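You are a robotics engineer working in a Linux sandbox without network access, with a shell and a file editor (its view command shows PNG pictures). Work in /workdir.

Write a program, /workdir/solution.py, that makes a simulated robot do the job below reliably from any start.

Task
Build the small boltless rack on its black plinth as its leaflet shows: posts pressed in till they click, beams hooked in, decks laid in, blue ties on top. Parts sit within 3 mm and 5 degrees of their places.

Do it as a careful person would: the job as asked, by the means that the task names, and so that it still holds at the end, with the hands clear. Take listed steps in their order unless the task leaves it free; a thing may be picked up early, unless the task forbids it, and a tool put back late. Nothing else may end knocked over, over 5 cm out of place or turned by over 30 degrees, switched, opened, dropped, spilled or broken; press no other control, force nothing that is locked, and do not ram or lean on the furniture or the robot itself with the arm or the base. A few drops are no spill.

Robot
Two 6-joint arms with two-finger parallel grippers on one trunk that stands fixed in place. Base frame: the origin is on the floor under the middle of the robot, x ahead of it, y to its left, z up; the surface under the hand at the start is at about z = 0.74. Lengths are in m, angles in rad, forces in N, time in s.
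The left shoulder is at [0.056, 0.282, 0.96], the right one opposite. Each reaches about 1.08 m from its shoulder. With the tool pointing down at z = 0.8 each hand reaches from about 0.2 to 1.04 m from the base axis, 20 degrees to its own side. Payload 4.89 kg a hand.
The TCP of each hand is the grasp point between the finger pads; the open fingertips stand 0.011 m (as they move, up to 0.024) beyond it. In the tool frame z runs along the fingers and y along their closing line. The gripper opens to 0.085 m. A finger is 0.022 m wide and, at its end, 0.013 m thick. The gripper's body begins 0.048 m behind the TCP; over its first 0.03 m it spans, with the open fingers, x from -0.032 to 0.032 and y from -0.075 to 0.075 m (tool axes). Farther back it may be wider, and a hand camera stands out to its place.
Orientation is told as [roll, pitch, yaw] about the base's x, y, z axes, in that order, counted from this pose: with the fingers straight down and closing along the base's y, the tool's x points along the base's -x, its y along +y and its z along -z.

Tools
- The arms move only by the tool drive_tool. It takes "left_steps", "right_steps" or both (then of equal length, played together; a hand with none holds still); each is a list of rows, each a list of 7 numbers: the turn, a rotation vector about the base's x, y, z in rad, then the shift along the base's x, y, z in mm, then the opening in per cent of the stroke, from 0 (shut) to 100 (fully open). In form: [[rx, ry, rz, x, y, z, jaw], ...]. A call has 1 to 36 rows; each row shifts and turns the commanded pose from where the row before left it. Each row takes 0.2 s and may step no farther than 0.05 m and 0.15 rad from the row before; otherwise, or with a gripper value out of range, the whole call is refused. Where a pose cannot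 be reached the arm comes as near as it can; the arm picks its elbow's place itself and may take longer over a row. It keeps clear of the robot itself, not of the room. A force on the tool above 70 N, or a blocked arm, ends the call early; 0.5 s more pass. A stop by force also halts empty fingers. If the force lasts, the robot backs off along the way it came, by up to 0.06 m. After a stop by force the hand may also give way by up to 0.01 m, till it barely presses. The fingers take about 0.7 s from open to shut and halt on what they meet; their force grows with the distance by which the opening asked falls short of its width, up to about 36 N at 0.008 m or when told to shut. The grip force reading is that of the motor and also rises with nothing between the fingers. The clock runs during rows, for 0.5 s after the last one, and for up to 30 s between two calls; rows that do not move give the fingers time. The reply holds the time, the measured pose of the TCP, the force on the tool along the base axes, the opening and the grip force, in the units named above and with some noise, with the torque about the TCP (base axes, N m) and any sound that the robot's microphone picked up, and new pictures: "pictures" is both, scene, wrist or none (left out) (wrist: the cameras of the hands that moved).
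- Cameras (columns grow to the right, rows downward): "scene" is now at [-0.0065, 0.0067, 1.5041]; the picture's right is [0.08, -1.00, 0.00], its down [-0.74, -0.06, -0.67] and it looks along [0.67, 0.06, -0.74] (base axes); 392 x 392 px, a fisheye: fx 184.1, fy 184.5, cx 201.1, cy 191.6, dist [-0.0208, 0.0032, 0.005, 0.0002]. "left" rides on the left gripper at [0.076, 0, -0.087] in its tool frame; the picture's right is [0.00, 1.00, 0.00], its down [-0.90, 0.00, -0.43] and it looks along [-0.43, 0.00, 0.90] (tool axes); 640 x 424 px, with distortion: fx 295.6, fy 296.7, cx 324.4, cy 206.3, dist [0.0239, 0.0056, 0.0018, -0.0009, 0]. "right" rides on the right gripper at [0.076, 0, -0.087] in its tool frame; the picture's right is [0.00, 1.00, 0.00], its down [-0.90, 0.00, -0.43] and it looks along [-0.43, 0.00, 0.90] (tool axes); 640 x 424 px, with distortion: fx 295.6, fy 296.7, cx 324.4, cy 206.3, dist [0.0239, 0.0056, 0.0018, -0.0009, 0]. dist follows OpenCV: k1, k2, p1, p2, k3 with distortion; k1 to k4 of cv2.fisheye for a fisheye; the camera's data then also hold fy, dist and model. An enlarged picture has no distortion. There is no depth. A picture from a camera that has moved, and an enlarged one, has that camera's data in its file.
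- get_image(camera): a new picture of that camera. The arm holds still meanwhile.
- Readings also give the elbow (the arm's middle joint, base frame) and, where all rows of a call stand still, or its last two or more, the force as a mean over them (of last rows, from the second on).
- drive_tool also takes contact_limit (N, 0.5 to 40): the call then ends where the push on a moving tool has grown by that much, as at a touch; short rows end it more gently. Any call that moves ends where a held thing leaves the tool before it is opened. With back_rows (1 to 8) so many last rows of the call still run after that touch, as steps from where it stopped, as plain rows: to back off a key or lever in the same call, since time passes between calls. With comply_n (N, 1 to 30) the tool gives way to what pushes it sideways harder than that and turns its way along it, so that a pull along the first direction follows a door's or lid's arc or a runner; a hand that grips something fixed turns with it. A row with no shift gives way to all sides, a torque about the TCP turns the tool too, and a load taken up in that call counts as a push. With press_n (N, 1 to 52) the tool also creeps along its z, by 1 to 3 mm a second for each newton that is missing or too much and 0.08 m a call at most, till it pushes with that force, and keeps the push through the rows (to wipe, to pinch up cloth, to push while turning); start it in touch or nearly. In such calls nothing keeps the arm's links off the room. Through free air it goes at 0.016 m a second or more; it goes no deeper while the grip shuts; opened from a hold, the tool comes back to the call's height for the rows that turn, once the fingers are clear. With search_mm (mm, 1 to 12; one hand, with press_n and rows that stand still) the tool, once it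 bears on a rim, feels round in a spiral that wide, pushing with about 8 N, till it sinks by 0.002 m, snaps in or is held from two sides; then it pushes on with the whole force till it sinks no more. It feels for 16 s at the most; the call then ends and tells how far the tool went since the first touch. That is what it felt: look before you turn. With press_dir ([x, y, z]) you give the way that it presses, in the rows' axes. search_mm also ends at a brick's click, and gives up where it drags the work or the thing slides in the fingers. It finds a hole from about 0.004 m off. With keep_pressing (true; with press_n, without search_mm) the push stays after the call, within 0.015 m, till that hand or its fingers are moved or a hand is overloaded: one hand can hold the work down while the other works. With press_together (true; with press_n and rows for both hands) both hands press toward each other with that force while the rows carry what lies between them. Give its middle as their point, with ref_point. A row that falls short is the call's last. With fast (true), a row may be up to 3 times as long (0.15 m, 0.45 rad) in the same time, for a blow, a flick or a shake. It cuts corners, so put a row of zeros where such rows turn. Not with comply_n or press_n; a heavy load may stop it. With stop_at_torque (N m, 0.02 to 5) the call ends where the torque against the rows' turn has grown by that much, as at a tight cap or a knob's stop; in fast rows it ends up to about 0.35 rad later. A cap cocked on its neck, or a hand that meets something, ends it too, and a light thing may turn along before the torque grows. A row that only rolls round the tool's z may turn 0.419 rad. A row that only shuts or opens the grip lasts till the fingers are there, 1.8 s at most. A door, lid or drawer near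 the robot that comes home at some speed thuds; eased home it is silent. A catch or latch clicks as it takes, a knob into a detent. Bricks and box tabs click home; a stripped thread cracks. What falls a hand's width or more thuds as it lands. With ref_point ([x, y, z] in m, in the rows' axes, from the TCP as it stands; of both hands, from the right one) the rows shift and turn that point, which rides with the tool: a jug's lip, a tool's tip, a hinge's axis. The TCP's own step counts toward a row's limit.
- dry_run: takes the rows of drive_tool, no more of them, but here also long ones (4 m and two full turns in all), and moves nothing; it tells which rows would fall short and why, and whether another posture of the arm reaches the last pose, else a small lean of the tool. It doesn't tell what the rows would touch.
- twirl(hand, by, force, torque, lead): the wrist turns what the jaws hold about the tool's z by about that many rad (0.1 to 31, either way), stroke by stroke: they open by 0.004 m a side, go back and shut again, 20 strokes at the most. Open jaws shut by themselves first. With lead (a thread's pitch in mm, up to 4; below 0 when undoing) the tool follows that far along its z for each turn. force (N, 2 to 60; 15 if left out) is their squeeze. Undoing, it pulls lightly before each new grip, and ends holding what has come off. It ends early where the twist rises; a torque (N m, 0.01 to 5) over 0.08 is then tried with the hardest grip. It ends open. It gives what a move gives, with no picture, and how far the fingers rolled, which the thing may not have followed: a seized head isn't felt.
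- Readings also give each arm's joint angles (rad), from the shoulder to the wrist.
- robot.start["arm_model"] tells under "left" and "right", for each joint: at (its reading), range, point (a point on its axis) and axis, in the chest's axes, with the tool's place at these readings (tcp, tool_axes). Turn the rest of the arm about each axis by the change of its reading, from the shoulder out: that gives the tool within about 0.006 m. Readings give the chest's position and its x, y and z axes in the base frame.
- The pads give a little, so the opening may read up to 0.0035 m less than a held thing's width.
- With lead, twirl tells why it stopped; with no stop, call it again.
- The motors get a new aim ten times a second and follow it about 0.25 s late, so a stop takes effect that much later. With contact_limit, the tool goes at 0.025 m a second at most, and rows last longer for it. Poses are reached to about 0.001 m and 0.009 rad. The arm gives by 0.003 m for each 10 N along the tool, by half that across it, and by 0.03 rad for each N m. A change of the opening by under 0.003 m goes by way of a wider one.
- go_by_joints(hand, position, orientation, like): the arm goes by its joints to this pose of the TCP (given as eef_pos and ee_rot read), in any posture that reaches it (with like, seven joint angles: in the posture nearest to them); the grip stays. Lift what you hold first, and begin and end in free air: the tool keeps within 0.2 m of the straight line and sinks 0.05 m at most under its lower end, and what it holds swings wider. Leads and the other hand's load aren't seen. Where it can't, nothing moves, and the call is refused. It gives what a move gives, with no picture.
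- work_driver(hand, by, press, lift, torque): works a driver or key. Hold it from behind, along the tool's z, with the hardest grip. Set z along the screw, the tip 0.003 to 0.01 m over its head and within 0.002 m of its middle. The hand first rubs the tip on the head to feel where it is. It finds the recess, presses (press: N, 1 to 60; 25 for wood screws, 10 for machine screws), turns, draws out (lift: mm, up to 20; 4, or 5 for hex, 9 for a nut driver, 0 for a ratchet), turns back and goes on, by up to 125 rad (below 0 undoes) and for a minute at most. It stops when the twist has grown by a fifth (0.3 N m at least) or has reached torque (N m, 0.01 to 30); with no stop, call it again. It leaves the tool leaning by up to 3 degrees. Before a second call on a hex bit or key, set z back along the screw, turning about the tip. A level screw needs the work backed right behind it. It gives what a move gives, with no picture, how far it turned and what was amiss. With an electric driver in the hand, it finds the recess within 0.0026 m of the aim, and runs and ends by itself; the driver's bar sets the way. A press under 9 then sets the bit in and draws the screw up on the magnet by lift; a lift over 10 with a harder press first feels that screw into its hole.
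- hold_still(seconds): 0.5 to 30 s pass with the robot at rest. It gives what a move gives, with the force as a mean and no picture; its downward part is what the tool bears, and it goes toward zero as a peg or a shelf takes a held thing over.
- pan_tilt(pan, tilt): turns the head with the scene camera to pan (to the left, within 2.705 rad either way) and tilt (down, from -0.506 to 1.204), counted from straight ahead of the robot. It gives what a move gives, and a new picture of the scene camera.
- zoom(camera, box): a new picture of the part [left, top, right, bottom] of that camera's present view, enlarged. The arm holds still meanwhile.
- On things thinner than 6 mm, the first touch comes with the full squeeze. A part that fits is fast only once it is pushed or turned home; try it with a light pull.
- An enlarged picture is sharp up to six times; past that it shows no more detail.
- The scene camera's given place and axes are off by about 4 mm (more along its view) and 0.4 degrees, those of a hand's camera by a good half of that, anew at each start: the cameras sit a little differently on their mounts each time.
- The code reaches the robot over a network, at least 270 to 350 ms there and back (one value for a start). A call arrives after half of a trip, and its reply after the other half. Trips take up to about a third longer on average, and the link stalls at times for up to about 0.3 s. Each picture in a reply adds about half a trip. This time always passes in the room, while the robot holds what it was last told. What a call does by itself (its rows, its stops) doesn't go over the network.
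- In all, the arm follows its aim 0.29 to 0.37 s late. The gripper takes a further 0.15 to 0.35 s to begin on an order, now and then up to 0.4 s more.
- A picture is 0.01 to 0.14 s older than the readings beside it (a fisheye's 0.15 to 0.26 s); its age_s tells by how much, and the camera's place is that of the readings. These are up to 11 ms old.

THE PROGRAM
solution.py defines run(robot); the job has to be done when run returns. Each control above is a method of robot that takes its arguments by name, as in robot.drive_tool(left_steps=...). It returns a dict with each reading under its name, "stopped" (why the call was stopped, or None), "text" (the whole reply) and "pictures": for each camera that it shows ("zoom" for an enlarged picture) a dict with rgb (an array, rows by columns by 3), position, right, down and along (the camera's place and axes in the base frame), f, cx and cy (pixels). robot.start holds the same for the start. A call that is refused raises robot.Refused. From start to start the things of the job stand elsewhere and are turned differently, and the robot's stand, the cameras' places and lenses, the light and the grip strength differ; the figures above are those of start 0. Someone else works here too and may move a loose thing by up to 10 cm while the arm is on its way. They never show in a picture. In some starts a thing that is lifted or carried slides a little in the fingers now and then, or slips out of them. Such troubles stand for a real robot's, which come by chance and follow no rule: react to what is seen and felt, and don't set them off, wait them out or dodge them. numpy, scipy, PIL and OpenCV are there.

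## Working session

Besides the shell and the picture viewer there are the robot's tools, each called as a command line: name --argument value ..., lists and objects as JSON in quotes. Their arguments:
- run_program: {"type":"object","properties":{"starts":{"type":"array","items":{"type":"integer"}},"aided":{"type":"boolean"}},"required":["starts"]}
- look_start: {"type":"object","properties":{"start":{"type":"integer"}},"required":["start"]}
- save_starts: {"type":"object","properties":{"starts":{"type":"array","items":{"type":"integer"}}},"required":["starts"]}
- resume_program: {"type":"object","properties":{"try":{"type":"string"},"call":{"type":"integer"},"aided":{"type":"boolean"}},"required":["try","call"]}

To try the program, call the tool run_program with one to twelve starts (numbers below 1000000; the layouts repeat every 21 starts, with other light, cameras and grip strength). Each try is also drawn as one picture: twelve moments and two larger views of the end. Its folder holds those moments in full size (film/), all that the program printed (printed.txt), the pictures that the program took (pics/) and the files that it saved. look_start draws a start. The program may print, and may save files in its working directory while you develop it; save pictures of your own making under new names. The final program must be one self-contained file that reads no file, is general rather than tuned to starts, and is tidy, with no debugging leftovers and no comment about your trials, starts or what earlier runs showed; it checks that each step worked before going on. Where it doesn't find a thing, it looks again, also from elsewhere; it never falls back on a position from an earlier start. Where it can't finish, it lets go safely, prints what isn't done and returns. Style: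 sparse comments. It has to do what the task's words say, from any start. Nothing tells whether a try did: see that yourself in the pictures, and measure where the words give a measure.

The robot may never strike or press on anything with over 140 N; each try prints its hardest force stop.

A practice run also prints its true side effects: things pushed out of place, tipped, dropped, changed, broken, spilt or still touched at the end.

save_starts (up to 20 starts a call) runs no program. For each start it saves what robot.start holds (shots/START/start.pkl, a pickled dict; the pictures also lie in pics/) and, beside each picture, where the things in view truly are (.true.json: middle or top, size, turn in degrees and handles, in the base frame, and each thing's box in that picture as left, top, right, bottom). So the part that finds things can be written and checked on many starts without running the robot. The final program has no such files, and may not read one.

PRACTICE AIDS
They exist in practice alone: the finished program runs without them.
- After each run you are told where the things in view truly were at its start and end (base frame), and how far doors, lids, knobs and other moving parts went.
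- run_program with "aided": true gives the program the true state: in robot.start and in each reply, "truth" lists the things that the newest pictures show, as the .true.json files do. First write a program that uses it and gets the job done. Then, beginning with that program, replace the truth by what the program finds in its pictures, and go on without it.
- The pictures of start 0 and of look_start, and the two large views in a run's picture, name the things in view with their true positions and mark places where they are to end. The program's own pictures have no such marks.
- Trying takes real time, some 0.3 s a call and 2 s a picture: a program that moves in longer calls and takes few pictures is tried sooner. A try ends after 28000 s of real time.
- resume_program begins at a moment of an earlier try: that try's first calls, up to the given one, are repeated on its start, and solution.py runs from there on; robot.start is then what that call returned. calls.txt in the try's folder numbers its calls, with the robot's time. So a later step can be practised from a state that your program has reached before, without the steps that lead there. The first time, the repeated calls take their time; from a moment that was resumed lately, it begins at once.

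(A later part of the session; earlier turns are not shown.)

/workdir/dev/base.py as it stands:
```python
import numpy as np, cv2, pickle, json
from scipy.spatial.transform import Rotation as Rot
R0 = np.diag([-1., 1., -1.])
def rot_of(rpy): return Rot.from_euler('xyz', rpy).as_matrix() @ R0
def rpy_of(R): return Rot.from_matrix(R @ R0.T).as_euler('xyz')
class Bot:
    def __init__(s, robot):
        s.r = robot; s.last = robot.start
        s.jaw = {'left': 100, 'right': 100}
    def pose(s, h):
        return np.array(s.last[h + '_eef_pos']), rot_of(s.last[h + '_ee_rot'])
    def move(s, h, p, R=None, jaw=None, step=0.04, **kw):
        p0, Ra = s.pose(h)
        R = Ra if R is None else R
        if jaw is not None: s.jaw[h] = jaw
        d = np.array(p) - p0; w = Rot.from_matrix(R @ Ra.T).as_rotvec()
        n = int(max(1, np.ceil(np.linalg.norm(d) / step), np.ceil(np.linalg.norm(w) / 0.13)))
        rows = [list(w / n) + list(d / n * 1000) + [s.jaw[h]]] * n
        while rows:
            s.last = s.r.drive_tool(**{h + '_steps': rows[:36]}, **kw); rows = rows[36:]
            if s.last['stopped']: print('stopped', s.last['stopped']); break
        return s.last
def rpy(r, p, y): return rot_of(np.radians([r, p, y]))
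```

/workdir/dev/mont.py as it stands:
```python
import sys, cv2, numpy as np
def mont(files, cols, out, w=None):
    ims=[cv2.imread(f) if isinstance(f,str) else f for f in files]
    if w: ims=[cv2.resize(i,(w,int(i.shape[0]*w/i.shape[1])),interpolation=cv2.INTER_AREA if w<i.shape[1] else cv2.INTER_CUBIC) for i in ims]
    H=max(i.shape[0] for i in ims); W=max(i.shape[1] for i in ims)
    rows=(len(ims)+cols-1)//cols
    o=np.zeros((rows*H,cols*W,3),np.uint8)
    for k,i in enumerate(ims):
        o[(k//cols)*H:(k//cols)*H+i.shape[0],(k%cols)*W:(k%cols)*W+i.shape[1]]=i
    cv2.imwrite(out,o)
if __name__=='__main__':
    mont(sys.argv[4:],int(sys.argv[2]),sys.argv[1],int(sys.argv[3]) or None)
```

run_program --starts '[0]' --aided true

```text
start 0: the program ran to its end; ended at 8 s after 8 calls; force stops 0; side effects: none; picture: runs/004_start0/film.png
truly, at the start (base frame, m): rack plinth middle [0.898, -0.072, 0.759], turned -93.0 degrees; rack beam middle [0.654, -0.085, 0.761], turned -90.0 degrees; rack beam middle [0.691, -0.085, 0.761], turned -90.0 degrees; rack deck middle [0.7, -0.325, 0.757], turned -84.0 degrees; rack beam middle [0.728, -0.085, 0.761], turned -90.0 degrees; rack beam middle [0.765, -0.085, 0.761], turned -90.0 degrees; rack deck middle [0.899, -0.308, 0.757], turned -4.0 degrees; end tie middle [0.674, 0.18, 0.75], turned -6.0 degrees; end tie middle [0.753, 0.123, 0.75], turned 13.0 degrees; rack post middle [1.021, 0.044, 0.842], turned -97.0 degrees; rack post middle [0.86, 0.163, 0.85], turned -116.0 degrees; rack post middle [1.043, 0.107, 0.842], turned -161.0 degrees; rack post middle [0.883, 0.22, 0.85], turned -25.0 degrees; white tray middle [0.73, 0.44, 0.76], turned -90.0 degrees
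truly, at the end (base frame, m): rack plinth middle [0.898, -0.072, 0.759], turned -93.0 degrees; rack beam middle [0.654, -0.085, 0.761], turned -90.0 degrees; rack beam middle [0.691, -0.085, 0.761], turned -90.0 degrees; rack deck middle [0.7, -0.325, 0.757], turned -84.0 degrees; rack beam middle [0.728, -0.085, 0.761], turned -90.0 degrees; rack beam middle [0.765, -0.085, 0.761], turned -90.0 degrees; rack deck middle [0.899, -0.308, 0.757], turned -4.0 degrees; end tie middle [0.674, 0.18, 0.75], turned -6.0 degrees; end tie middle [0.753, 0.123, 0.75], turned 13.0 degrees; rack post middle [1.021, 0.044, 0.842], turned -97.0 degrees; rack post middle [0.86, 0.163, 0.85], turned -116.0 degrees; rack post middle [1.043, 0.107, 0.842], turned -161.0 degrees; rack post middle [0.883, 0.22, 0.85], turned -25.0 degrees; counter rack leaflet middle [1.141, -0.239, 0.873], turned -91.0 degrees; white tray middle [0.73, 0.44, 0.76], turned -90.0 degrees
.142]
chest position: [-0.0001, -0.0002, 0.9599]
chest axes: [[1.0, 0.0, 0.0], [0.0, 1.0, 0.0], [0.0, 0.0, 1.0]]
head pan, tilt: [0.084, 0.834]
[{'name': 'rack plinth', 'centre': [0.898, -0.072, 0.759], 'size': [0.26, 0.14, 0.038], 'yaw': -93.0, 'tilt': 0, 'foot_top_z': [0.74, 0.778]}, {'name': 'rack beam', 'centre': [0.654, -0.085, 0.761], 'size': [0.203, 0.01, 0.027], 'yaw': -90.0, 'tilt': 0, 'foot_top_z': [0.748, 0.775]}, {'name': 'rack beam', 'centre': [0.691, -0.085, 0.761], 'size': [0.203, 0.01, 0.027], 'yaw': -90.0, 'tilt': 0, 'foot_top_z': [0.748, 0.775]}, {'name': 'rack deck', 'centre': [0.7, -0.325, 0.757], 'size': [0.18, 0.114, 0.035], 'yaw': -84.0, 'tilt': 0, 'foot_top_z': [0.74, 0.775]}, {'name': 'rack beam', 'centre': [0.728, -0.085, 0.761], 'size': [0.203, 0.01, 0.027], 'yaw': -90.0, 'tilt': 0, 'foot_top_z':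 [0.748, 0.775]}, {'name': 'rack beam', 'centre': [0.765, -0.085, 0.761], 'size': [0.203, 0.01, 0.027], 'yaw': -90.0, 'tilt': 0, 'foot_top_z': [0.748, 0.775]}, {'name': 'rack deck', 'centre': [0.899, -0.308, 0.757], 'size': [0.18, 0.114, 0.035], 'yaw': -4.0, 'tilt': 0, 'foot_top_z': [0.74, 0.775]}, {'name': 'end tie', 'centre': [0.674, 0.18, 0.75], 'size': [0.022, 0.13, 0.021], 'yaw': -6.0, 'tilt': 0, 'foot_top_z': [0.74, 0.761]}, {'name': 'end tie', 'centre': [0.753, 0.123, 0.75], 'size': [0.022, 0.13, 0.021], 'yaw': 13.0, 'tilt': 0, 'foot_top_z': [0.74, 0.761]}, {'name': 'rack post', 'centre': [1.021, 0.044, 0.842], 'size': [0.035, 0.02, 0.205], 'yaw': -97.0, 'tilt': 0, 'foot_top_z': [0.74, 0.945]}, {'name': 'rack post', 'centre': [0.86, 0.163, 0.85], 'size': [0.035, 0.02, 0.205], 'yaw': -116.0, 'tilt': 0, 'foot_top_z': [0.748, 0.953]}, {'name': 'rack post', 'centre': [1.043, 0.107, 0.842], 'size': [0.035, 0.02, 0.205], 'yaw': -161.0, 'tilt': 0, 'foot_top_z': [0.74, 0.945]}, {'name': 'rack post', 'centre': [0.883, 0.22, 0.85], 'size': [0.035, 0.02, 0.205], 'yaw': -25.0, 'tilt': 0, 'foot_top_z': [0.748, 0.953]}, {'name': 'counter rack leaflet', 'centre': [1.141, -0.239, 0.873], 'size': [0.42, 0.193, 0.265], 'yaw': -91.0, 'tilt': 0, 'foot_top_z': [0.74, 1.005]}, {'name': 'white tray', 'centre': [0.73, 0.44, 0.76], 'size': [0.29, 0.185, 0.04], 'yaw': -90.0, 'tilt': 0, 'foot_top_z': [0.74, 0.78]}]
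{'position': array([ 0.7483, -0.201 ,  1.0282]), 'right': array([-0.0055,  1.    , -0.002 ]), 'down': array([0.4893, 0.0044, 0.8721]), 'along': array([ 0.8721,  0.0039, -0.4893]), 'f': 898.6, 'cx': 62.0, 'cy': 109.9, 'age_s': 0.046} (422, 640, 3)
```

```bash
cd /workdir; ls -R runs/004_start0; cat runs/004_start0/calls.txt; head -c 3500 runs/004_start0/printed.txt | tail -c 1500; python3 dev/mont.py dev/m.png 2 0 runs/004_start0/pics/*zoom.png
```

```text
runs/004_start0:
calls.txt
film
film.png
pics
printed.txt
solution.py

runs/004_start0/film:
00_0s.png
01_0s.png
02_0s.png
03_6s.png
04_6s.png
05_6s.png
06_6s.png
07_6s.png
08_6s.png
09_8s.png
10_8s.png
11_8s.png

runs/004_start0/pics:
000_left.json
000_left.png
000_right.json
000_right.png
000_scene.json
000_scene.png
001_zoom.json
001_zoom.png
002_zoom.json
002_zoom.png
004_right.json
004_right.png
005_zoom.json
005_zoom.png
007_zoom.json
007_zoom.png
008_zoom.json
008_zoom.png
009_zoom.json
009_zoom.png
1 0.4 s zoom
2 0.9 s zoom
3 3.5 s drive_tool
4 4.9 s drive_tool
5 5.4 s zoom
6 6.0 s zoom
7 6.6 s zoom
8 7.2 s zoom
wn
{'position': array([-0.0065,  0.0066,  1.5041]), 'right': array([ 0.084 , -0.9965,  0.    ]), 'down': array([-0.7388, -0.0623, -0.6711]), 'along': array([ 0.6687,  0.0564, -0.7414]), 'f': 845.3, 'cx': -64.8, 'cy': 492.4, 'age_s': 0.173} (392, 392, 3)
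time_s: 4.9
left_eef_pos: [0.6362, 0.2712, 1.0262]
left_ee_rot: [0.0, 0.0, -0.002]
left_contact_force: [0.9, -0.4, -0.1]
left_torque: [0.0, 0.02, 0.0]
left_grip_width: 0.0853
left_grasp_force: 0.0
left_joint angles: [0.026, 0.243, 0.0, 1.599, 1.841, 1.571, 0.024]
left_elbow: [0.161, 0.414, 1.3714]
right_eef_pos: [0.8617, -0.2003, 0.9999]
right_ee_rot: [0.0, -0.614, 0.005]
right_contact_force: [0.1, -0.3, 0.9]
right_torque: [-0.02, -0.01, -0.03]
right_grip_width: 0.0849
right_grasp_force: 0.0
right_joint angles: [0.126, 0.62, 0.0, 1.386, 2.616, 1.641, 0.099]
right_elbow: [0.3039, -0.3814, 1.3049]
right joints allow a turn about the tool's z of: [2.967, -3.142]
chest position: [-0.0001, -0.0002, 0.9599]
chest axes: [[1.0, 0.0, 0.0], [0.0, 1.0, 0.0], [0.0, 0.0, 1.0]]
head pan, tilt: [0.084, 0.834]
[{'name': 'rack plinth', 'centre': [0.898, -0.072, 0.759], 'size': [0.26, 0.14, 0.038], 'yaw': -93.0, 'tilt': 0, 'foot_top_z': [0.74, 0.778]}, {'name': 'rack beam', 'centre': [0.654, -0.085, 0.761], 'size': [0.203, 0.01, 0.027], 'yaw': -90.0, 'tilt': 0, 'foot_top_z': [0.748, 0.775]}, {'name': 'rack beam', 'centre': [0.691, -0.085, 0.761], 'size': [0.203, 0.01, 0.027], 'yaw': -90.0, 'tilt': 0, 'foot_top_z': [0.748, 0.775]}, {'name': 'rac
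```

View /workdir/runs/004_start0/film.png

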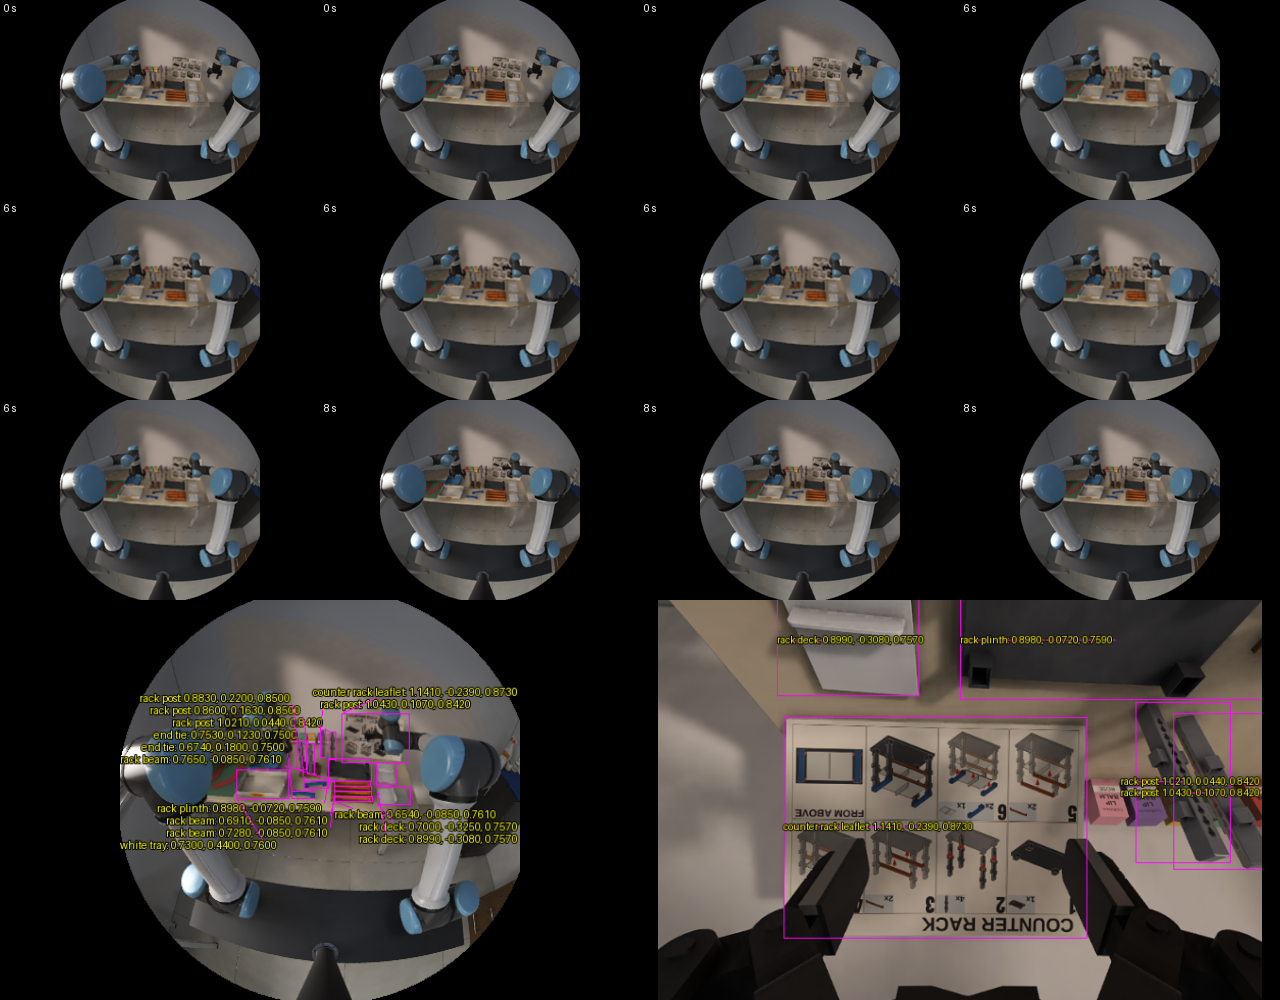

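View /workdir/dev/m.png

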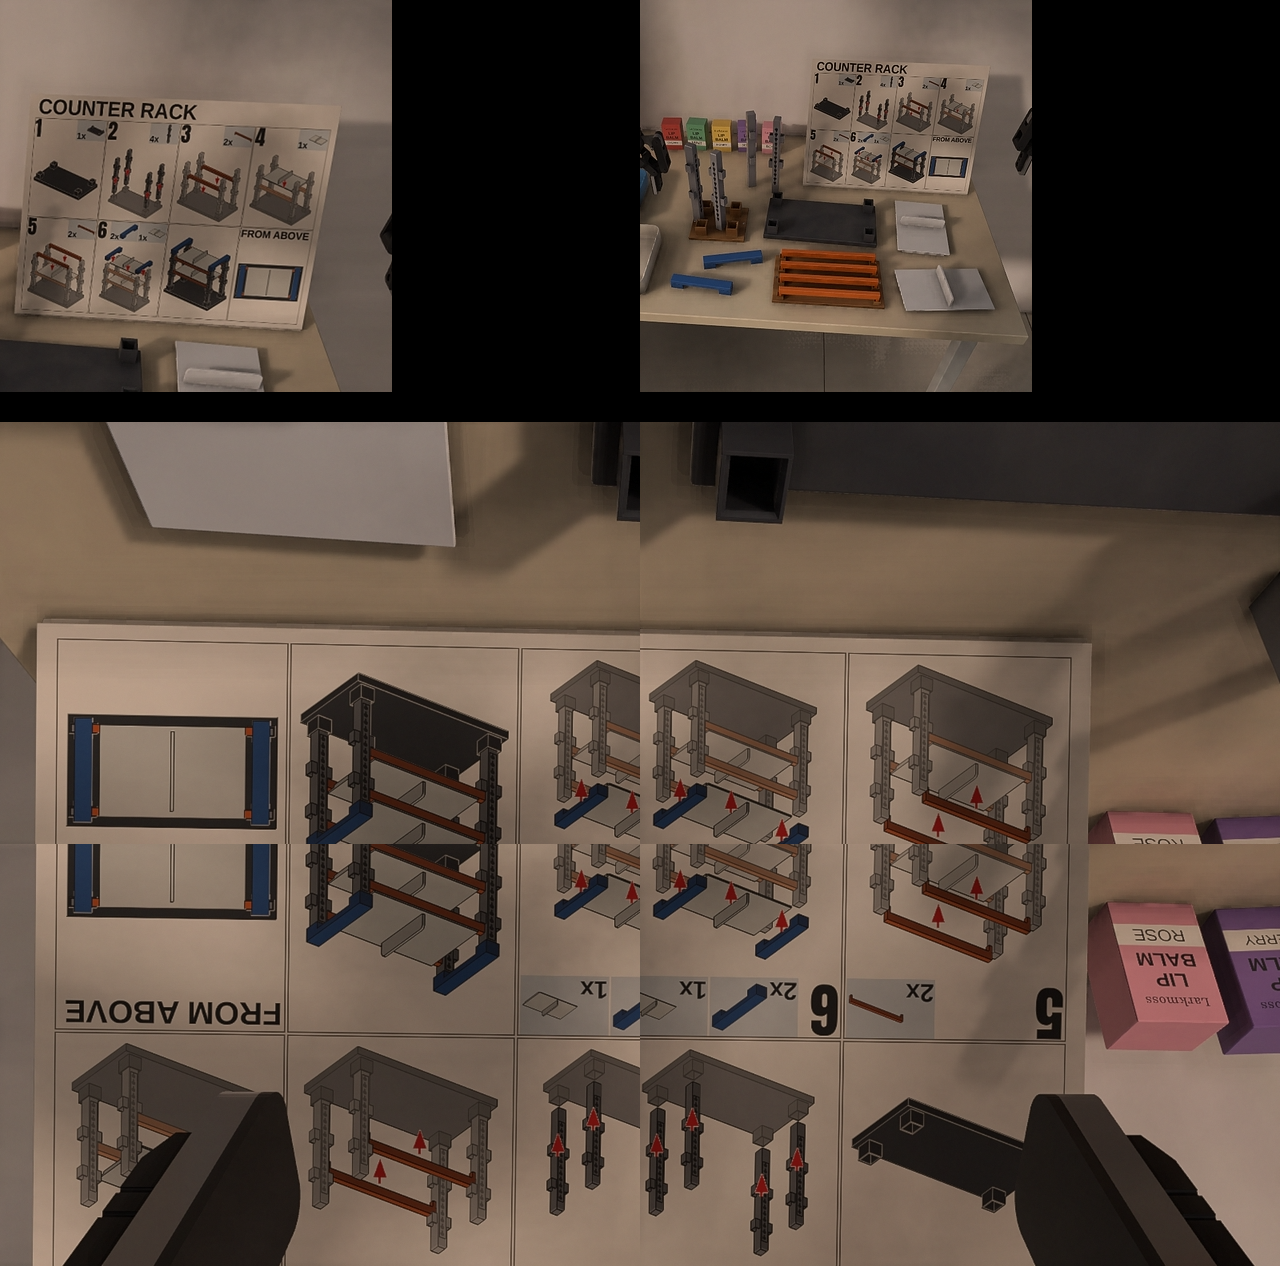

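```bash
cd /workdir; cat >> dev/base.py <<'E'
CAMP = np.array([0.076, 0, -0.087])
def project(pic, P):
    d = np.asarray(P, float) - pic['position']
    x, y = d @ pic['right'] / (d @ pic['along']), d @ pic['down'] / (d @ pic['along'])
    return pic['f'] * x + pic['cx'], pic['f'] * y + pic['cy']
def zoom_at(robot, h, pic, P, k=5):
    u, v = project(pic, P)
    w, hh = 640 / k / 2, 424 / k / 2
    u = np.clip(u, w, 640 - w); v = np.clip(v, hh, 424 - hh)
    return robot.zoom(camera=h, box=[int(u - w), int(v - hh), int(u + w), int(v + hh)])
def view_from(b, h, target, dist, R):
    along = R @ np.array([-0.43, 0, 0.903])
    cam = np.array(target) - along * dist
    return b.move(h, cam - R @ CAMP, R, pictures='wrist')['pictures'][h]
E
cat > dev/e1.py <<'E'
def run(robot):
    b = Bot(robot)
    b.move('right', [0.85,-0.24,1.05], rpy(0,-35,0))
    r = b.move('right', [0.88,-0.24,1.07], rpy(0,-35,0), pictures='wrist')
    pic = r['pictures']['right']
    for z,x in ((0.91,1.155),(0.80,1.085)):
        for y in (-0.085,-0.185,-0.285,-0.385):
            zoom_at(robot,'right',pic,[x,y,z],4.5)
    b.move('right', [0.7,-0.24,1.0], rpy(0,0,0))
    pic = view_from(b,'right',[0.95,-0.18,0.77],0.22,rpy(0,10,0))
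    zoom_at(robot,'right',pic,[0.945,-0.185,0.775],5)
    pic = view_from(b,'right',[0.66,-0.18,0.76],0.2,rpy(0,-20,0))
    zoom_at(robot,'right',pic,[0.654,-0.18,0.76],4)
    b.move('right', [0.65,-0.24,1.0], rpy(0,0,0))
    pic = view_from(b,'right',[0.7,-0.325,0.76],0.25,rpy(0,-25,0))
    zoom_at(robot,'right',pic,[0.7,-0.325,0.76],2)
    b.move('right', [0.6,-0.4,1.05], rpy(0,0,0))
    pic = view_from(b,'left',[0.86,0.19,0.86],0.30,rpy(0,-35,0))
    for z in (0.77,0.85,0.93): zoom_at(robot,'left',pic,[0.87,0.19,z],3)
    pic = view_from(b,'left',[0.86,0.19,0.93],0.22,rpy(0,0,0))
    zoom_at(robot,'left',pic,[0.87,0.19,0.93],3)
    pic = view_from(b,'left',[0.674,0.18,0.75],0.22,rpy(0,-30,0))
    zoom_at(robot,'left',pic,[0.674,0.18,0.75],3)
E
cat dev/base.py dev/e1.py > solution.py
```

```text
(no output)
```

run_program --starts '[0]'

```text
start 0: the program ran to its end; ended at 33 s after 27 calls; force stops 0; side effects: none; picture: runs/005_start0/film.png
truly, at the start (base frame, m): rack plinth middle [0.898, -0.072, 0.759], turned -93.0 degrees; rack beam middle [0.654, -0.085, 0.761], turned -90.0 degrees; rack beam middle [0.691, -0.085, 0.761], turned -90.0 degrees; rack deck middle [0.7, -0.325, 0.757], turned -84.0 degrees; rack beam middle [0.728, -0.085, 0.761], turned -90.0 degrees; rack beam middle [0.765, -0.085, 0.761], turned -90.0 degrees; rack deck middle [0.899, -0.308, 0.757], turned -4.0 degrees; end tie middle [0.674, 0.18, 0.75], turned -6.0 degrees; end tie middle [0.753, 0.123, 0.75], turned 13.0 degrees; rack post middle [1.021, 0.044, 0.842], turned -97.0 degrees; rack post middle [0.86, 0.163, 0.85], turned -116.0 degrees; rack post middle [1.043, 0.107, 0.842], turned -161.0 degrees; rack post middle [0.883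, 0.22, 0.85], turned -25.0 degrees; white tray middle [0.73, 0.44, 0.76], turned -90.0 degrees
truly, at the end (base frame, m): rack plinth middle [0.898, -0.072, 0.759], turned -93.0 degrees; rack beam middle [0.654, -0.085, 0.761], turned -90.0 degrees; rack beam middle [0.691, -0.085, 0.761], turned -90.0 degrees; rack deck middle [0.7, -0.325, 0.757], turned -84.0 degrees; rack beam middle [0.728, -0.085, 0.761], turned -90.0 degrees; rack beam middle [0.765, -0.085, 0.761], turned -90.0 degrees; rack deck middle [0.899, -0.308, 0.757], turned -4.0 degrees; end tie middle [0.674, 0.18, 0.75], turned -6.0 degrees; end tie middle [0.753, 0.123, 0.75], turned 13.0 degrees; rack post middle [1.021, 0.044, 0.842], turned -97.0 degrees; rack post middle [0.86, 0.163, 0.85], turned -116.0 degrees; rack post middle [1.043, 0.107, 0.842], turned -161.0 degrees; rack post middle [0.883, 0.22, 0.85], turned -25.0 degrees; white tray middle [0.73, 0.44, 0.76], turned -90.0 degrees
```

```bash
cd /workdir; ls runs/005_start0/pics/*.png | xargs -n1 basename | tr '\n' ' '; python3 - <<'E'
import sys,glob,cv2,numpy as np
sys.path.insert(0,'dev')
from mont import mont
fs=sorted(glob.glob('runs/005_start0/pics/*zoom.png'))
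g=lambda f:(255*(cv2.rotate(cv2.imread(f),cv2.ROTATE_180)/255.)**0.6).astype(np.uint8)
mont([g(f) for f in fs[:8]],3,'dev/m.png')
mont([g(f) for f in fs[8:]],3,'dev/m2.png')
E
```

```text
000_left.png 000_right.png 000_scene.png 002_right.png 003_zoom.png 004_zoom.png 005_zoom.png 006_zoom.png 008_zoom.png 009_zoom.png 010_zoom.png 011_zoom.png 013_right.png 015_zoom.png 016_right.png 017_zoom.png 020_right.png 021_zoom.png 023_left.png 025_zoom.png 026_zoom.png 027_zoom.png 028_left.png 029_zoom.png 030_left.png 032_zoom.png 
```

View /workdir/dev/m.png

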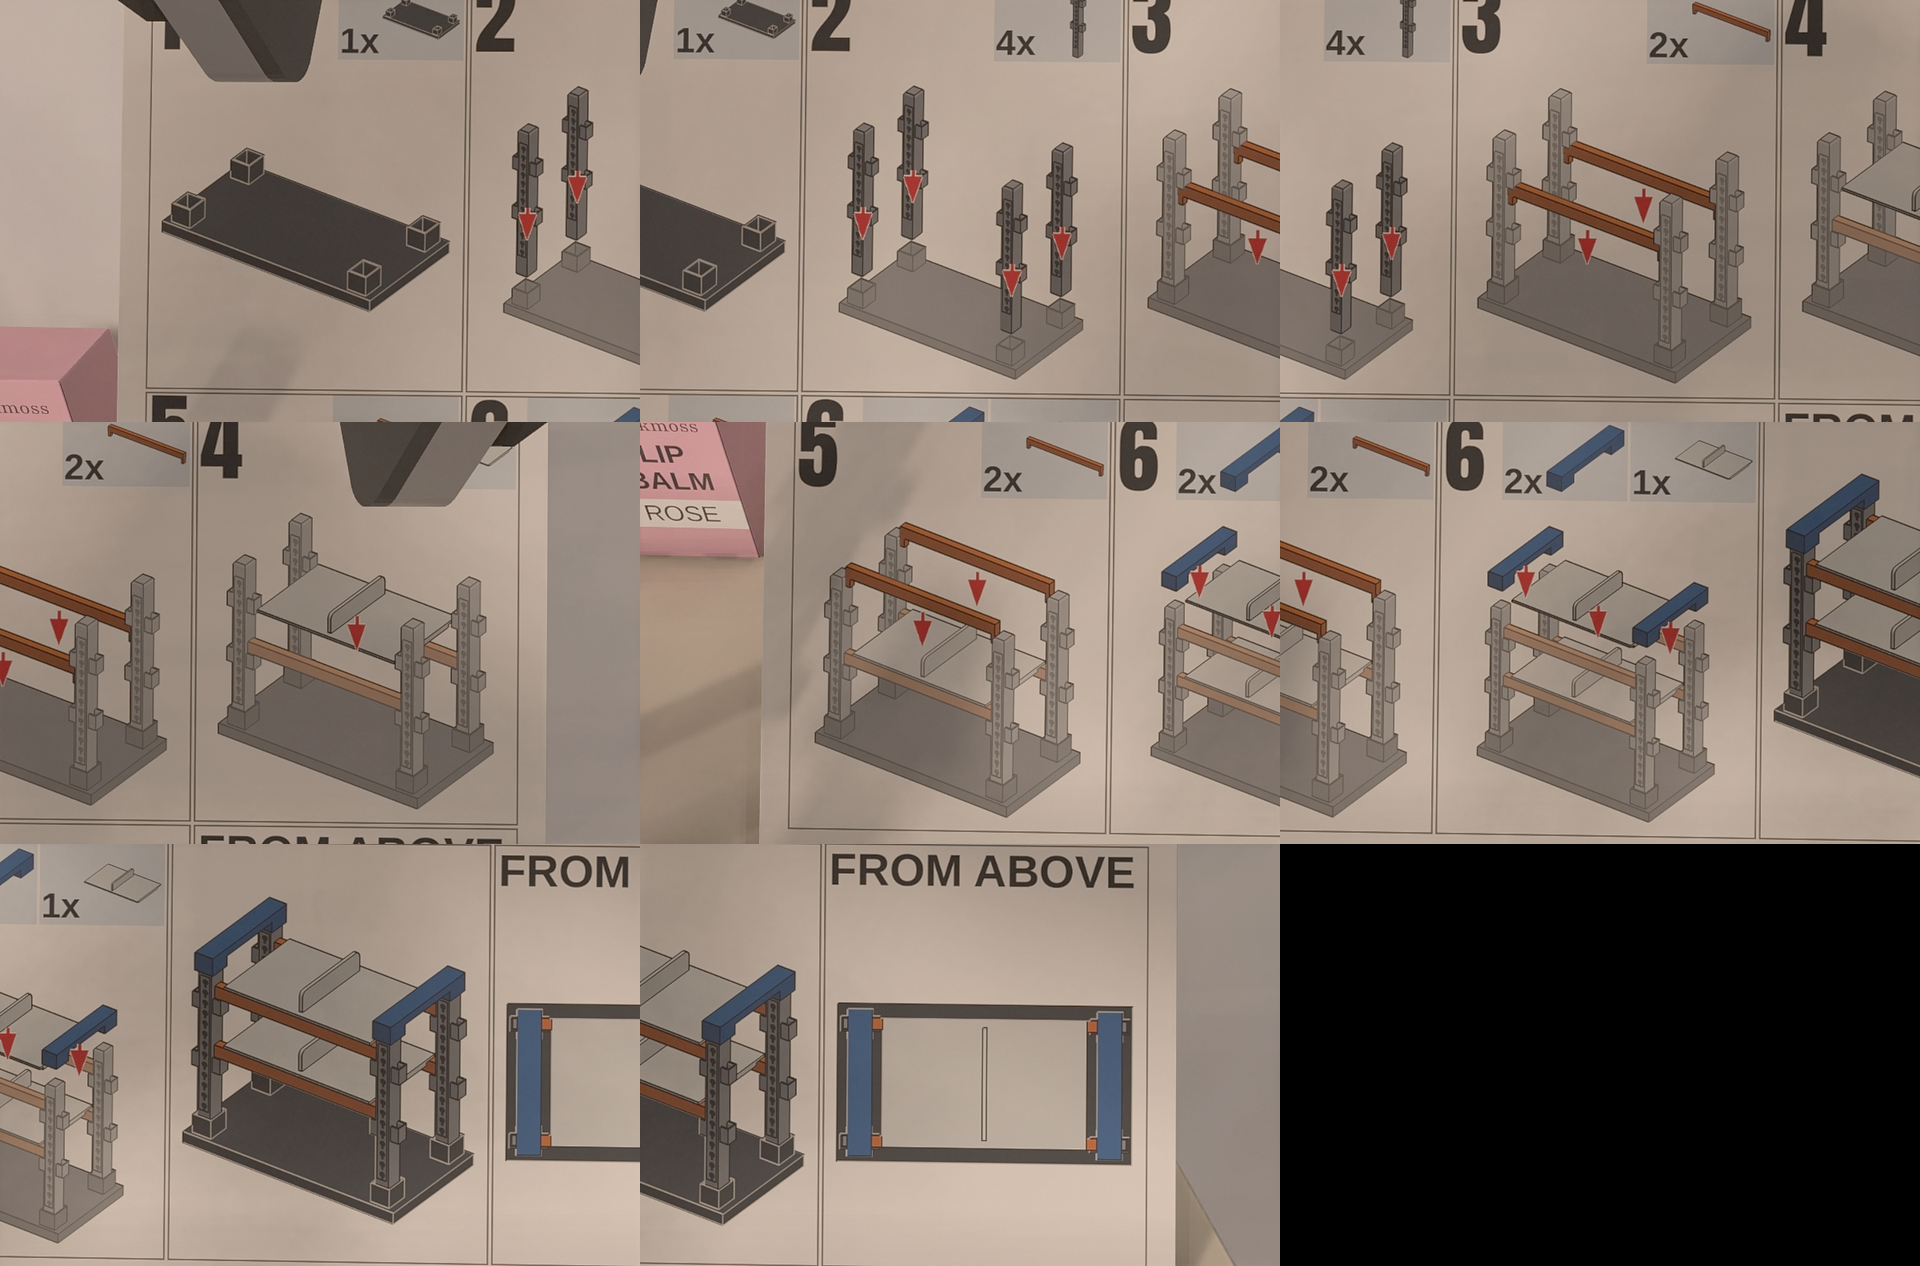

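View /workdir/dev/m2.png

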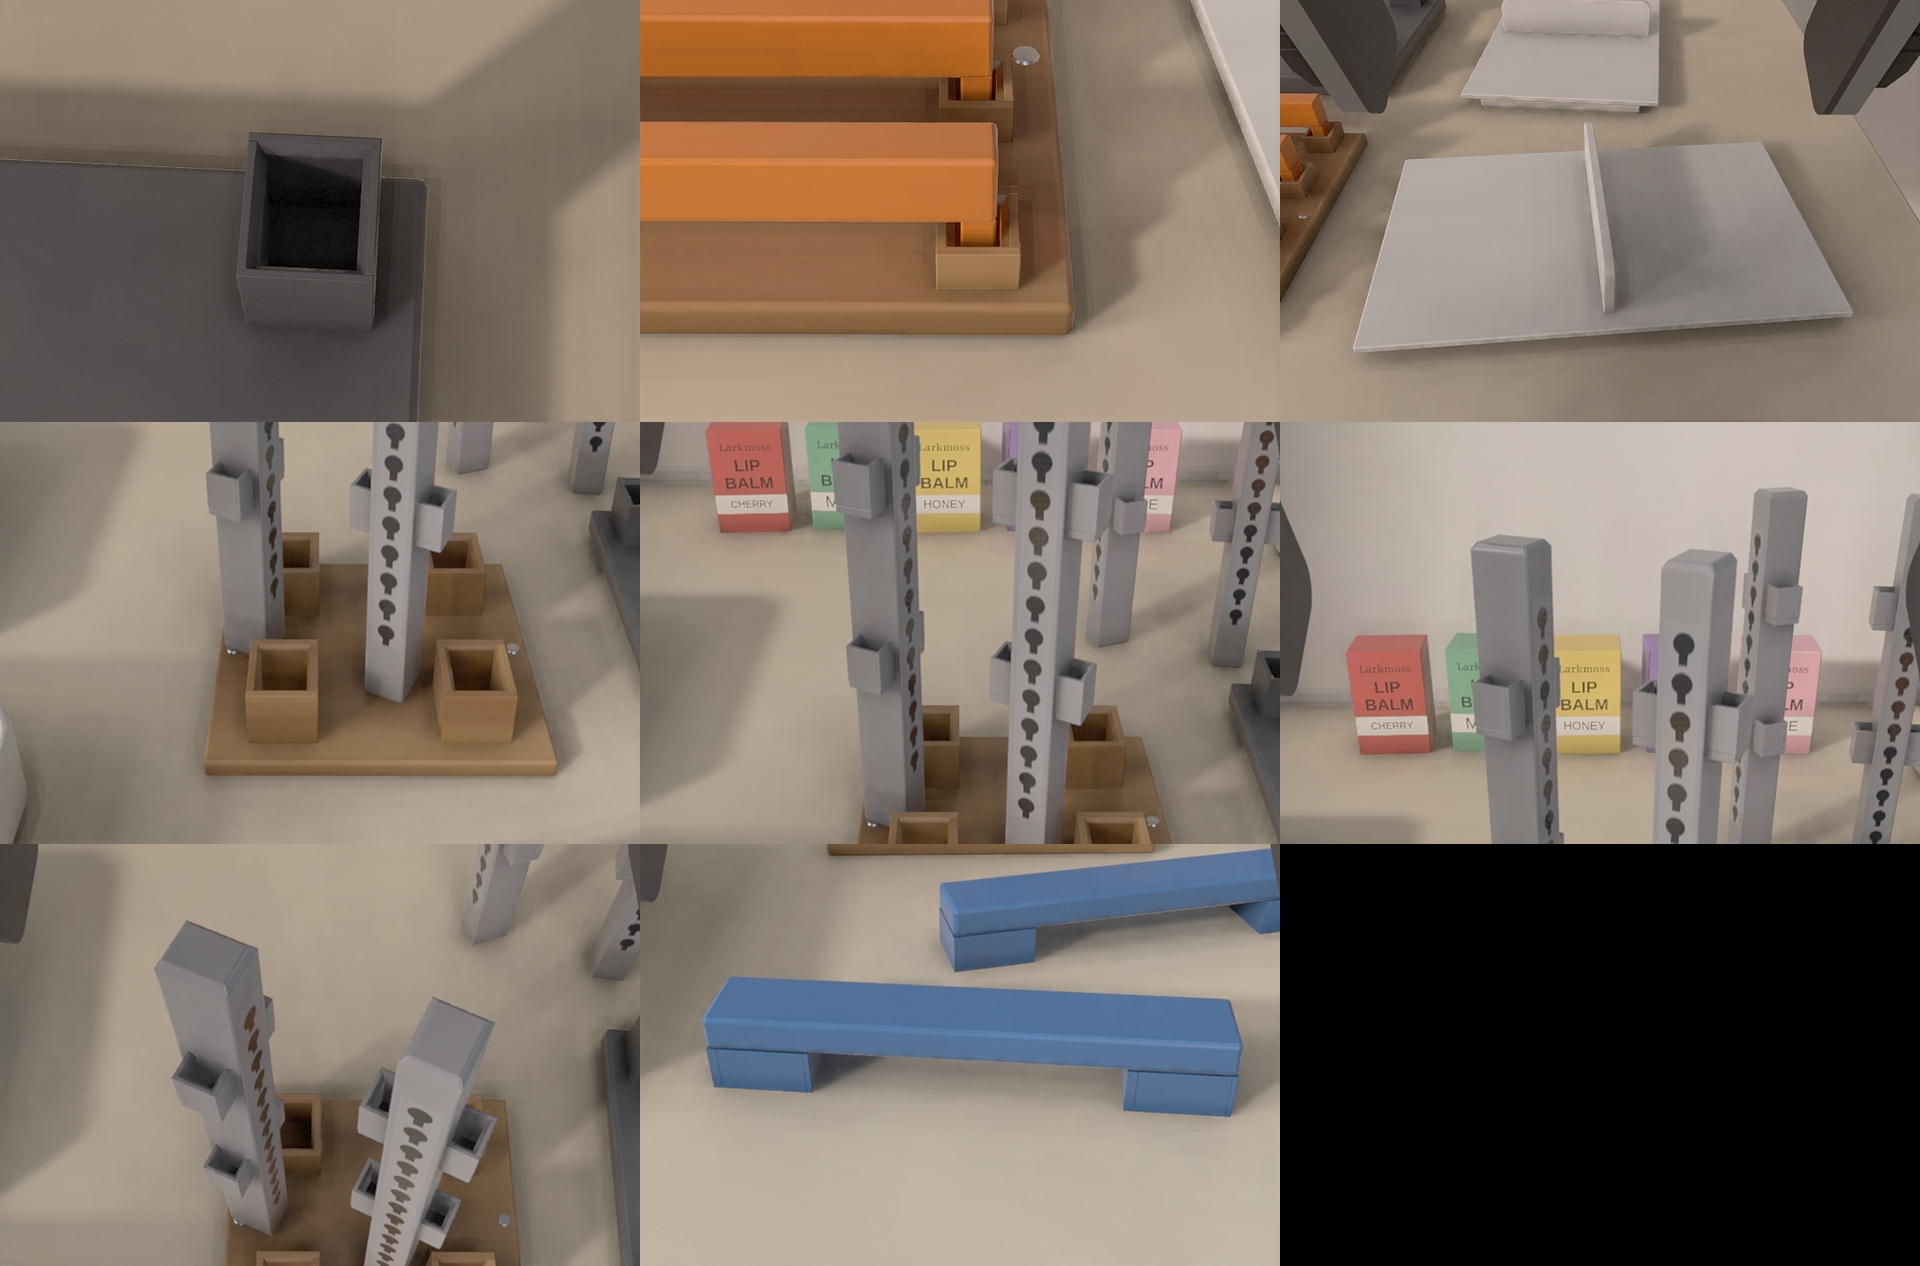

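```bash
cd /workdir; cat > dev/lay.py <<'E'
import json,pickle
def layout(s):
    th={}
    for c in ['scene','left','right']:
        for t in json.load(open(f'/workdir/shots/{s}/pics/000_{c}.true.json'))['things']:
            th[(t['name'],tuple(t['centre']))]=t
    return list(th.values())
E
python3 - <<'E'
import pickle,numpy as np,sys
sys.path.insert(0,'dev')
from lay import layout
from scipy.spatial.transform import Rotation as Rot
for s in (0,1,5):
  m=pickle.load(open(f'shots/{s}/start.pkl','rb'))['arm_model']
  for h in m:
    P=np.array(m[h]['point']);A=np.array(m[h]['axis']);l=A[1]
    f=lambda v:np.linalg.norm(v-(v@l)*l)
    print(h,'L1',f(P[3]-P[1]),'L2',f(P[4]-P[3]),'d4',(P[6]-P[0])@l,'d5',f(np.cross(P[6]-P[4],A[6])) , (P[6]-P[5])@A[5],'d6',(np.array(m[h]['tcp'])-P[5])@A[6])
def reach(h,p,z):
    sg=1 if h=='left' else -1
    B=np.array([0.06,0.42*sg,0.96]); W=p-0.242*z-B
    rr=np.hypot(W[0],W[1]); phi=np.arctan2(W[1],W[0])+sg*np.arcsin(0.134/rr)
    l=np.array([-np.sin(phi),np.cos(phi),0]); a=np.cross(z,l); a/=np.linalg.norm(a)
    Q=W-0.1*a; Q-=(Q@l)*l
    return 0.817-np.linalg.norm(Q)
print('far beam: margin (mm) best hand, for outward tilt 0,5,10,15 deg; (grip offset toward arm, in-plane tilt)')
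for s in range(21):
    pl=[t for t in layout(s) if t['name']=='rack plinth'][0]
    c=np.array(pl['centre']);a=np.radians(pl['yaw']);u=np.array([np.cos(a),np.sin(a),0]);v=np.array([-u[1],u[0],0])
    out=[]
    for zb,off,tl in((0.87,0.04,0),(0.87,0.0,20),(0.87,-0.04,30),(0.94,0.0,40),(0.94,0.03,30)):
        o=[]
        for t in (0,5,10,15):
            best=-1
            for h,sg in (('left',-1),('right',1)):
              for k in (1,-1):
                p=c+0.052*v+k*off*u; p[2]=zb
                z=np.array([0,0,-1.])*np.cos(np.radians(tl))-k*u*np.sin(np.radians(tl))
                z=Rot.from_rotvec(u*np.radians(t)).apply(z)
                best=max(best,reach(h,p,z))
            o.append(int(best*1000))
        out.append(o)
    print(s,pl['centre'][:2],pl['yaw'],out)
E
```

```text
left L1 0.4249709541225476 L2 0.3920072688463393 d4 -0.13396739 d5 0.12698236203623872 0.09992378 d6 -0.24201024999999998
right L1 0.4250411461372235 L2 0.3919951491674861 d4 0.13390567999999997 d5 0.12700167978137225 -0.09998379999999996 d6 0.2420195
left L1 0.42501209666534107 L2 0.3920059932691173 d4 -0.13408705999999995 d5 0.12705741853064084 0.10003250000000002 d6 -0.24209737000000003
right L1 0.42499011029293765 L2 0.3920185329006324 d4 0.13372711 d5 0.127006259011733 -0.10002935 d6 0.24199563999999998
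left L1 0.4250508528921993 L2 0.3919862369979824 d4 -0.13408184999999997 d5 0.12701710350644588 0.10005543000000003 d6 -0.24202568
right L1 0.4250215599176057 L2 0.3920335887489834 d4 0.13395145 d5 0.12691891489370635 -0.10001217000000003 d6 0.24209999999999998
far beam: margin (mm) best hand, for outward tilt 0,5,10,15 deg; (grip offset toward arm, in-plane tilt)
0 [0.898, -0.072] -93.0 [[-26, -5, 14, 33], [-7, 11, 29, 47], [-5, 11, 28, 43], [9, 25, 40, 55], [2, 21, 39, 56]]
1 [0.916, -0.188] -85.0 [[-19, 2, 24, 44], [-13, 8, 28, 47], [-10, 8, 27, 45], [-17, 0, 18, 35], [-22, -1, 18, 37]]
2 [0.894, -0.173] -77.0 [[-7, 14, 36, 57], [-6, 14, 35, 55], [-4, 15, 35, 53], [-22, -3, 15, 33], [-24, -3, 16, 36]]
3 [0.764, 0.016] -134.0 [[107, 114, 121, 128], [151, 157, 162, 167], [148, 153, 157, 160], [206, 210, 214, 218], [202, 207, 213, 218]]
4 [0.89, -0.135] -90.0 [[-2, 18, 39, 59], [10, 30, 50, 69], [13, 31, 49, 65], [18, 35, 52, 68], [12, 31, 50, 69]]
5 [0.758, -0.019] -139.0 [[133, 139, 145, 151], [178, 183, 187, 191], [175, 179, 182, 185], [234, 237, 240, 243], [230, 234, 239, 243]]
6 [0.768, 0.018] -141.0 [[110, 114, 119, 124], [155, 159, 162, 164], [151, 154, 156, 158], [212, 214, 216, 218], [208, 211, 214, 217]]
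7 [0.896, -0.121] -89.0 [[-13, 8, 29, 49], [0, 20, 39, 58], [2, 20, 38, 55], [7, 24, 41, 57], [1, 21, 40, 58]]
8 [0.868, -0.056] -89.0 [[-7, 13, 34, 53], [9, 29, 47, 65], [11, 29, 46, 62], [23, 39, 55, 70], [16, 35, 53, 71]]
9 [0.9, -0.086] -91.0 [[-25, -4, 16, 35], [-9, 10, 29, 47], [-6, 10, 27, 43], [4, 20, 36, 51], [-2, 16, 35, 52]]
10 [0.873, -0.016] -83.0 [[-31, -10, 9, 29], [-6, 11, 27, 43], [-4, 10, 24, 38], [22, 36, 49, 61], [15, 32, 48, 63]]
11 [0.911, -0.089] -88.0 [[-37, -16, 4, 24], [-23, -3, 15, 33], [-21, -3, 14, 30], [-15, 1, 18, 34], [-21, -1, 17, 35]]
12 [0.727, 0.072] -140.0 [[124, 145, 166, 187], [163, 165, 179, 197], [159, 160, 176, 191], [220, 221, 222, 223], [217, 218, 220, 222]]
13 [0.871, -0.118] -89.0 [[9, 31, 52, 72], [23, 43, 63, 81], [26, 44, 62, 78], [31, 48, 65, 81], [25, 45, 64, 82]]
14 [0.897, -0.119] -100.0 [[-4, 16, 35, 54], [17, 35, 53, 70], [19, 35, 51, 66], [39, 54, 69, 82], [32, 50, 67, 83]]
15 [0.873, 0.014] -93.0 [[-29, -8, 11, 31], [-12, 7, 25, 43], [-10, 7, 24, 39], [11, 26, 40, 53], [4, 22, 39, 55]]
16 [0.89, -0.085] -90.0 [[-17, 3, 24, 44], [-1, 18, 37, 55], [0, 18, 35, 51], [10, 27, 43, 58], [4, 23, 41, 59]]
17 [0.936, -0.156] -98.0 [[-34, -13, 6, 25], [-16, 2, 21, 38], [-14, 3, 19, 34], [0, 15, 31, 45], [-6, 11, 29, 46]]
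18 [0.893, -0.1] -88.0 [[-17, 4, 25, 45], [-3, 16, 35, 54], [-1, 17, 34, 51], [4, 21, 38, 54], [-1, 17, 36, 54]]
19 [0.89, 0.015] -90.0 [[-41, -21, -1, 18], [-22, -3, 14, 31], [-20, -3, 12, 27], [-5, 10, 26, 40], [-11, 6, 24, 41]]
20 [0.882, -0.066] -97.0 [[-9, 11, 30, 48], [12, 31, 48, 65], [14, 31, 46, 60], [35, 50, 64, 78], [28, 46, 63, 79]]
```

```bash
cd /workdir; cat > dev/e1.py <<'E'
import time
LOG=[]
def keep(tag,r):
    LOG.append((tag,{k:v for k,v in r.items() if k!='arm_model'}))
    return r
def run(robot):
    b = Bot(robot)
    np.set_printoptions(precision=4, suppress=True)
    def show(t,r): print(t, r['time_s'], r['right_eef_pos'], r['right_ee_rot'], r['right_contact_force'], r['right_grip_width'], r['stopped'])
    show('s',robot.start)
    r=robot.hold_still(seconds=0.5); show('hold',r)
    for rows in ([[0,0,0,40,20,0,100]]*3, [[0,0,0,0,0,0,100]], [[0,0,0,0,0,0,100]], [[0,0,0,0.3,0,0,100]], [[0,0,0,0.3,0,0,100]], [[0,0,0,0.4,0,0,100]], [[0,0,0,-1,0,0,100]], [[0,0,0,0,1,0,100]], [[0,0,0,0,-1,0,100]], [[0,0,0,0,0,1,100]], [[0,0,0,0,0,-1,100]], [[0,0,0.005,0,0,0,100]],[[0,0,-0.005,0,0,0,100]],[[0,0.01,0,0,0,0,100]],[[0,-0.01,0,0,0,0,100]], [[0,0,0,-40,-20,0,100]]*3, [[0,0,0,0,0,0,100]]):
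        r=robot.drive_tool(right_steps=rows); show(str(rows[0])+str(len(rows)),r)
    b.last=r
    for tgt,d,a in (([0.88,-0.1,0.76],0.36,(0,0,0)),([0.88,-0.1,0.76],0.36,(0,-10,40)),([0.88,-0.1,0.76],0.36,(0,-10,-40)),([0.85,-0.1,0.76],0.36,(0,0,90)),([0.75,-0.1,0.76],0.36,(0,0,130)),([0.75,-0.1,0.76],0.36,(0,10,0)),([0.88,-0.1,0.76],0.3,(0,-25,0))):
        view_from(b,'right',tgt,d,rpy(*a)); r=keep('cal',b.last); show('cal',r)
        b.last=keep('cal2',robot.drive_tool(right_steps=[[0,0,0,0,0,0,100]],pictures='wrist')); show('cal2',b.last)
    # look at the hands
    b.move('right',[0.62,-0.15,1.05],rpy(0,0,0))
    b.move('left',[0.55,0.3,1.1],rpy(0,0,0))
    for j in (100,40,0):
        b.move('right',[0.62,-0.15,1.05],rpy(0,0,0),jaw=j); b.move('right',[0.62,-0.15,1.05],rpy(0,0,0),jaw=j); b.move('right',[0.62,-0.15,1.05],rpy(0,0,0),jaw=j,pictures='wrist'); keep('jaw',b.last)
        if j==100:
            view_from(b,'left',[0.62,-0.15,1.12],0.35,rpy(0,-64.5,-90)); keep('hand',b.last)
    b.move('right',[0.62,-0.15,1.05],rpy(0,0,90))
    for j in (0,40,100):
        b.move('right',[0.62,-0.15,1.05],rpy(0,0,90),jaw=j); b.move('right',[0.62,-0.15,1.05],rpy(0,0,90),jaw=j); b.move('right',[0.62,-0.15,1.05],rpy(0,0,90),jaw=j)
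        keep('hand',robot.get_image(camera='left'))
    pickle.dump(LOG,open('log.pkl','wb'))
E
cat dev/base.py dev/e1.py > solution.py
```

```text
(no output)
```

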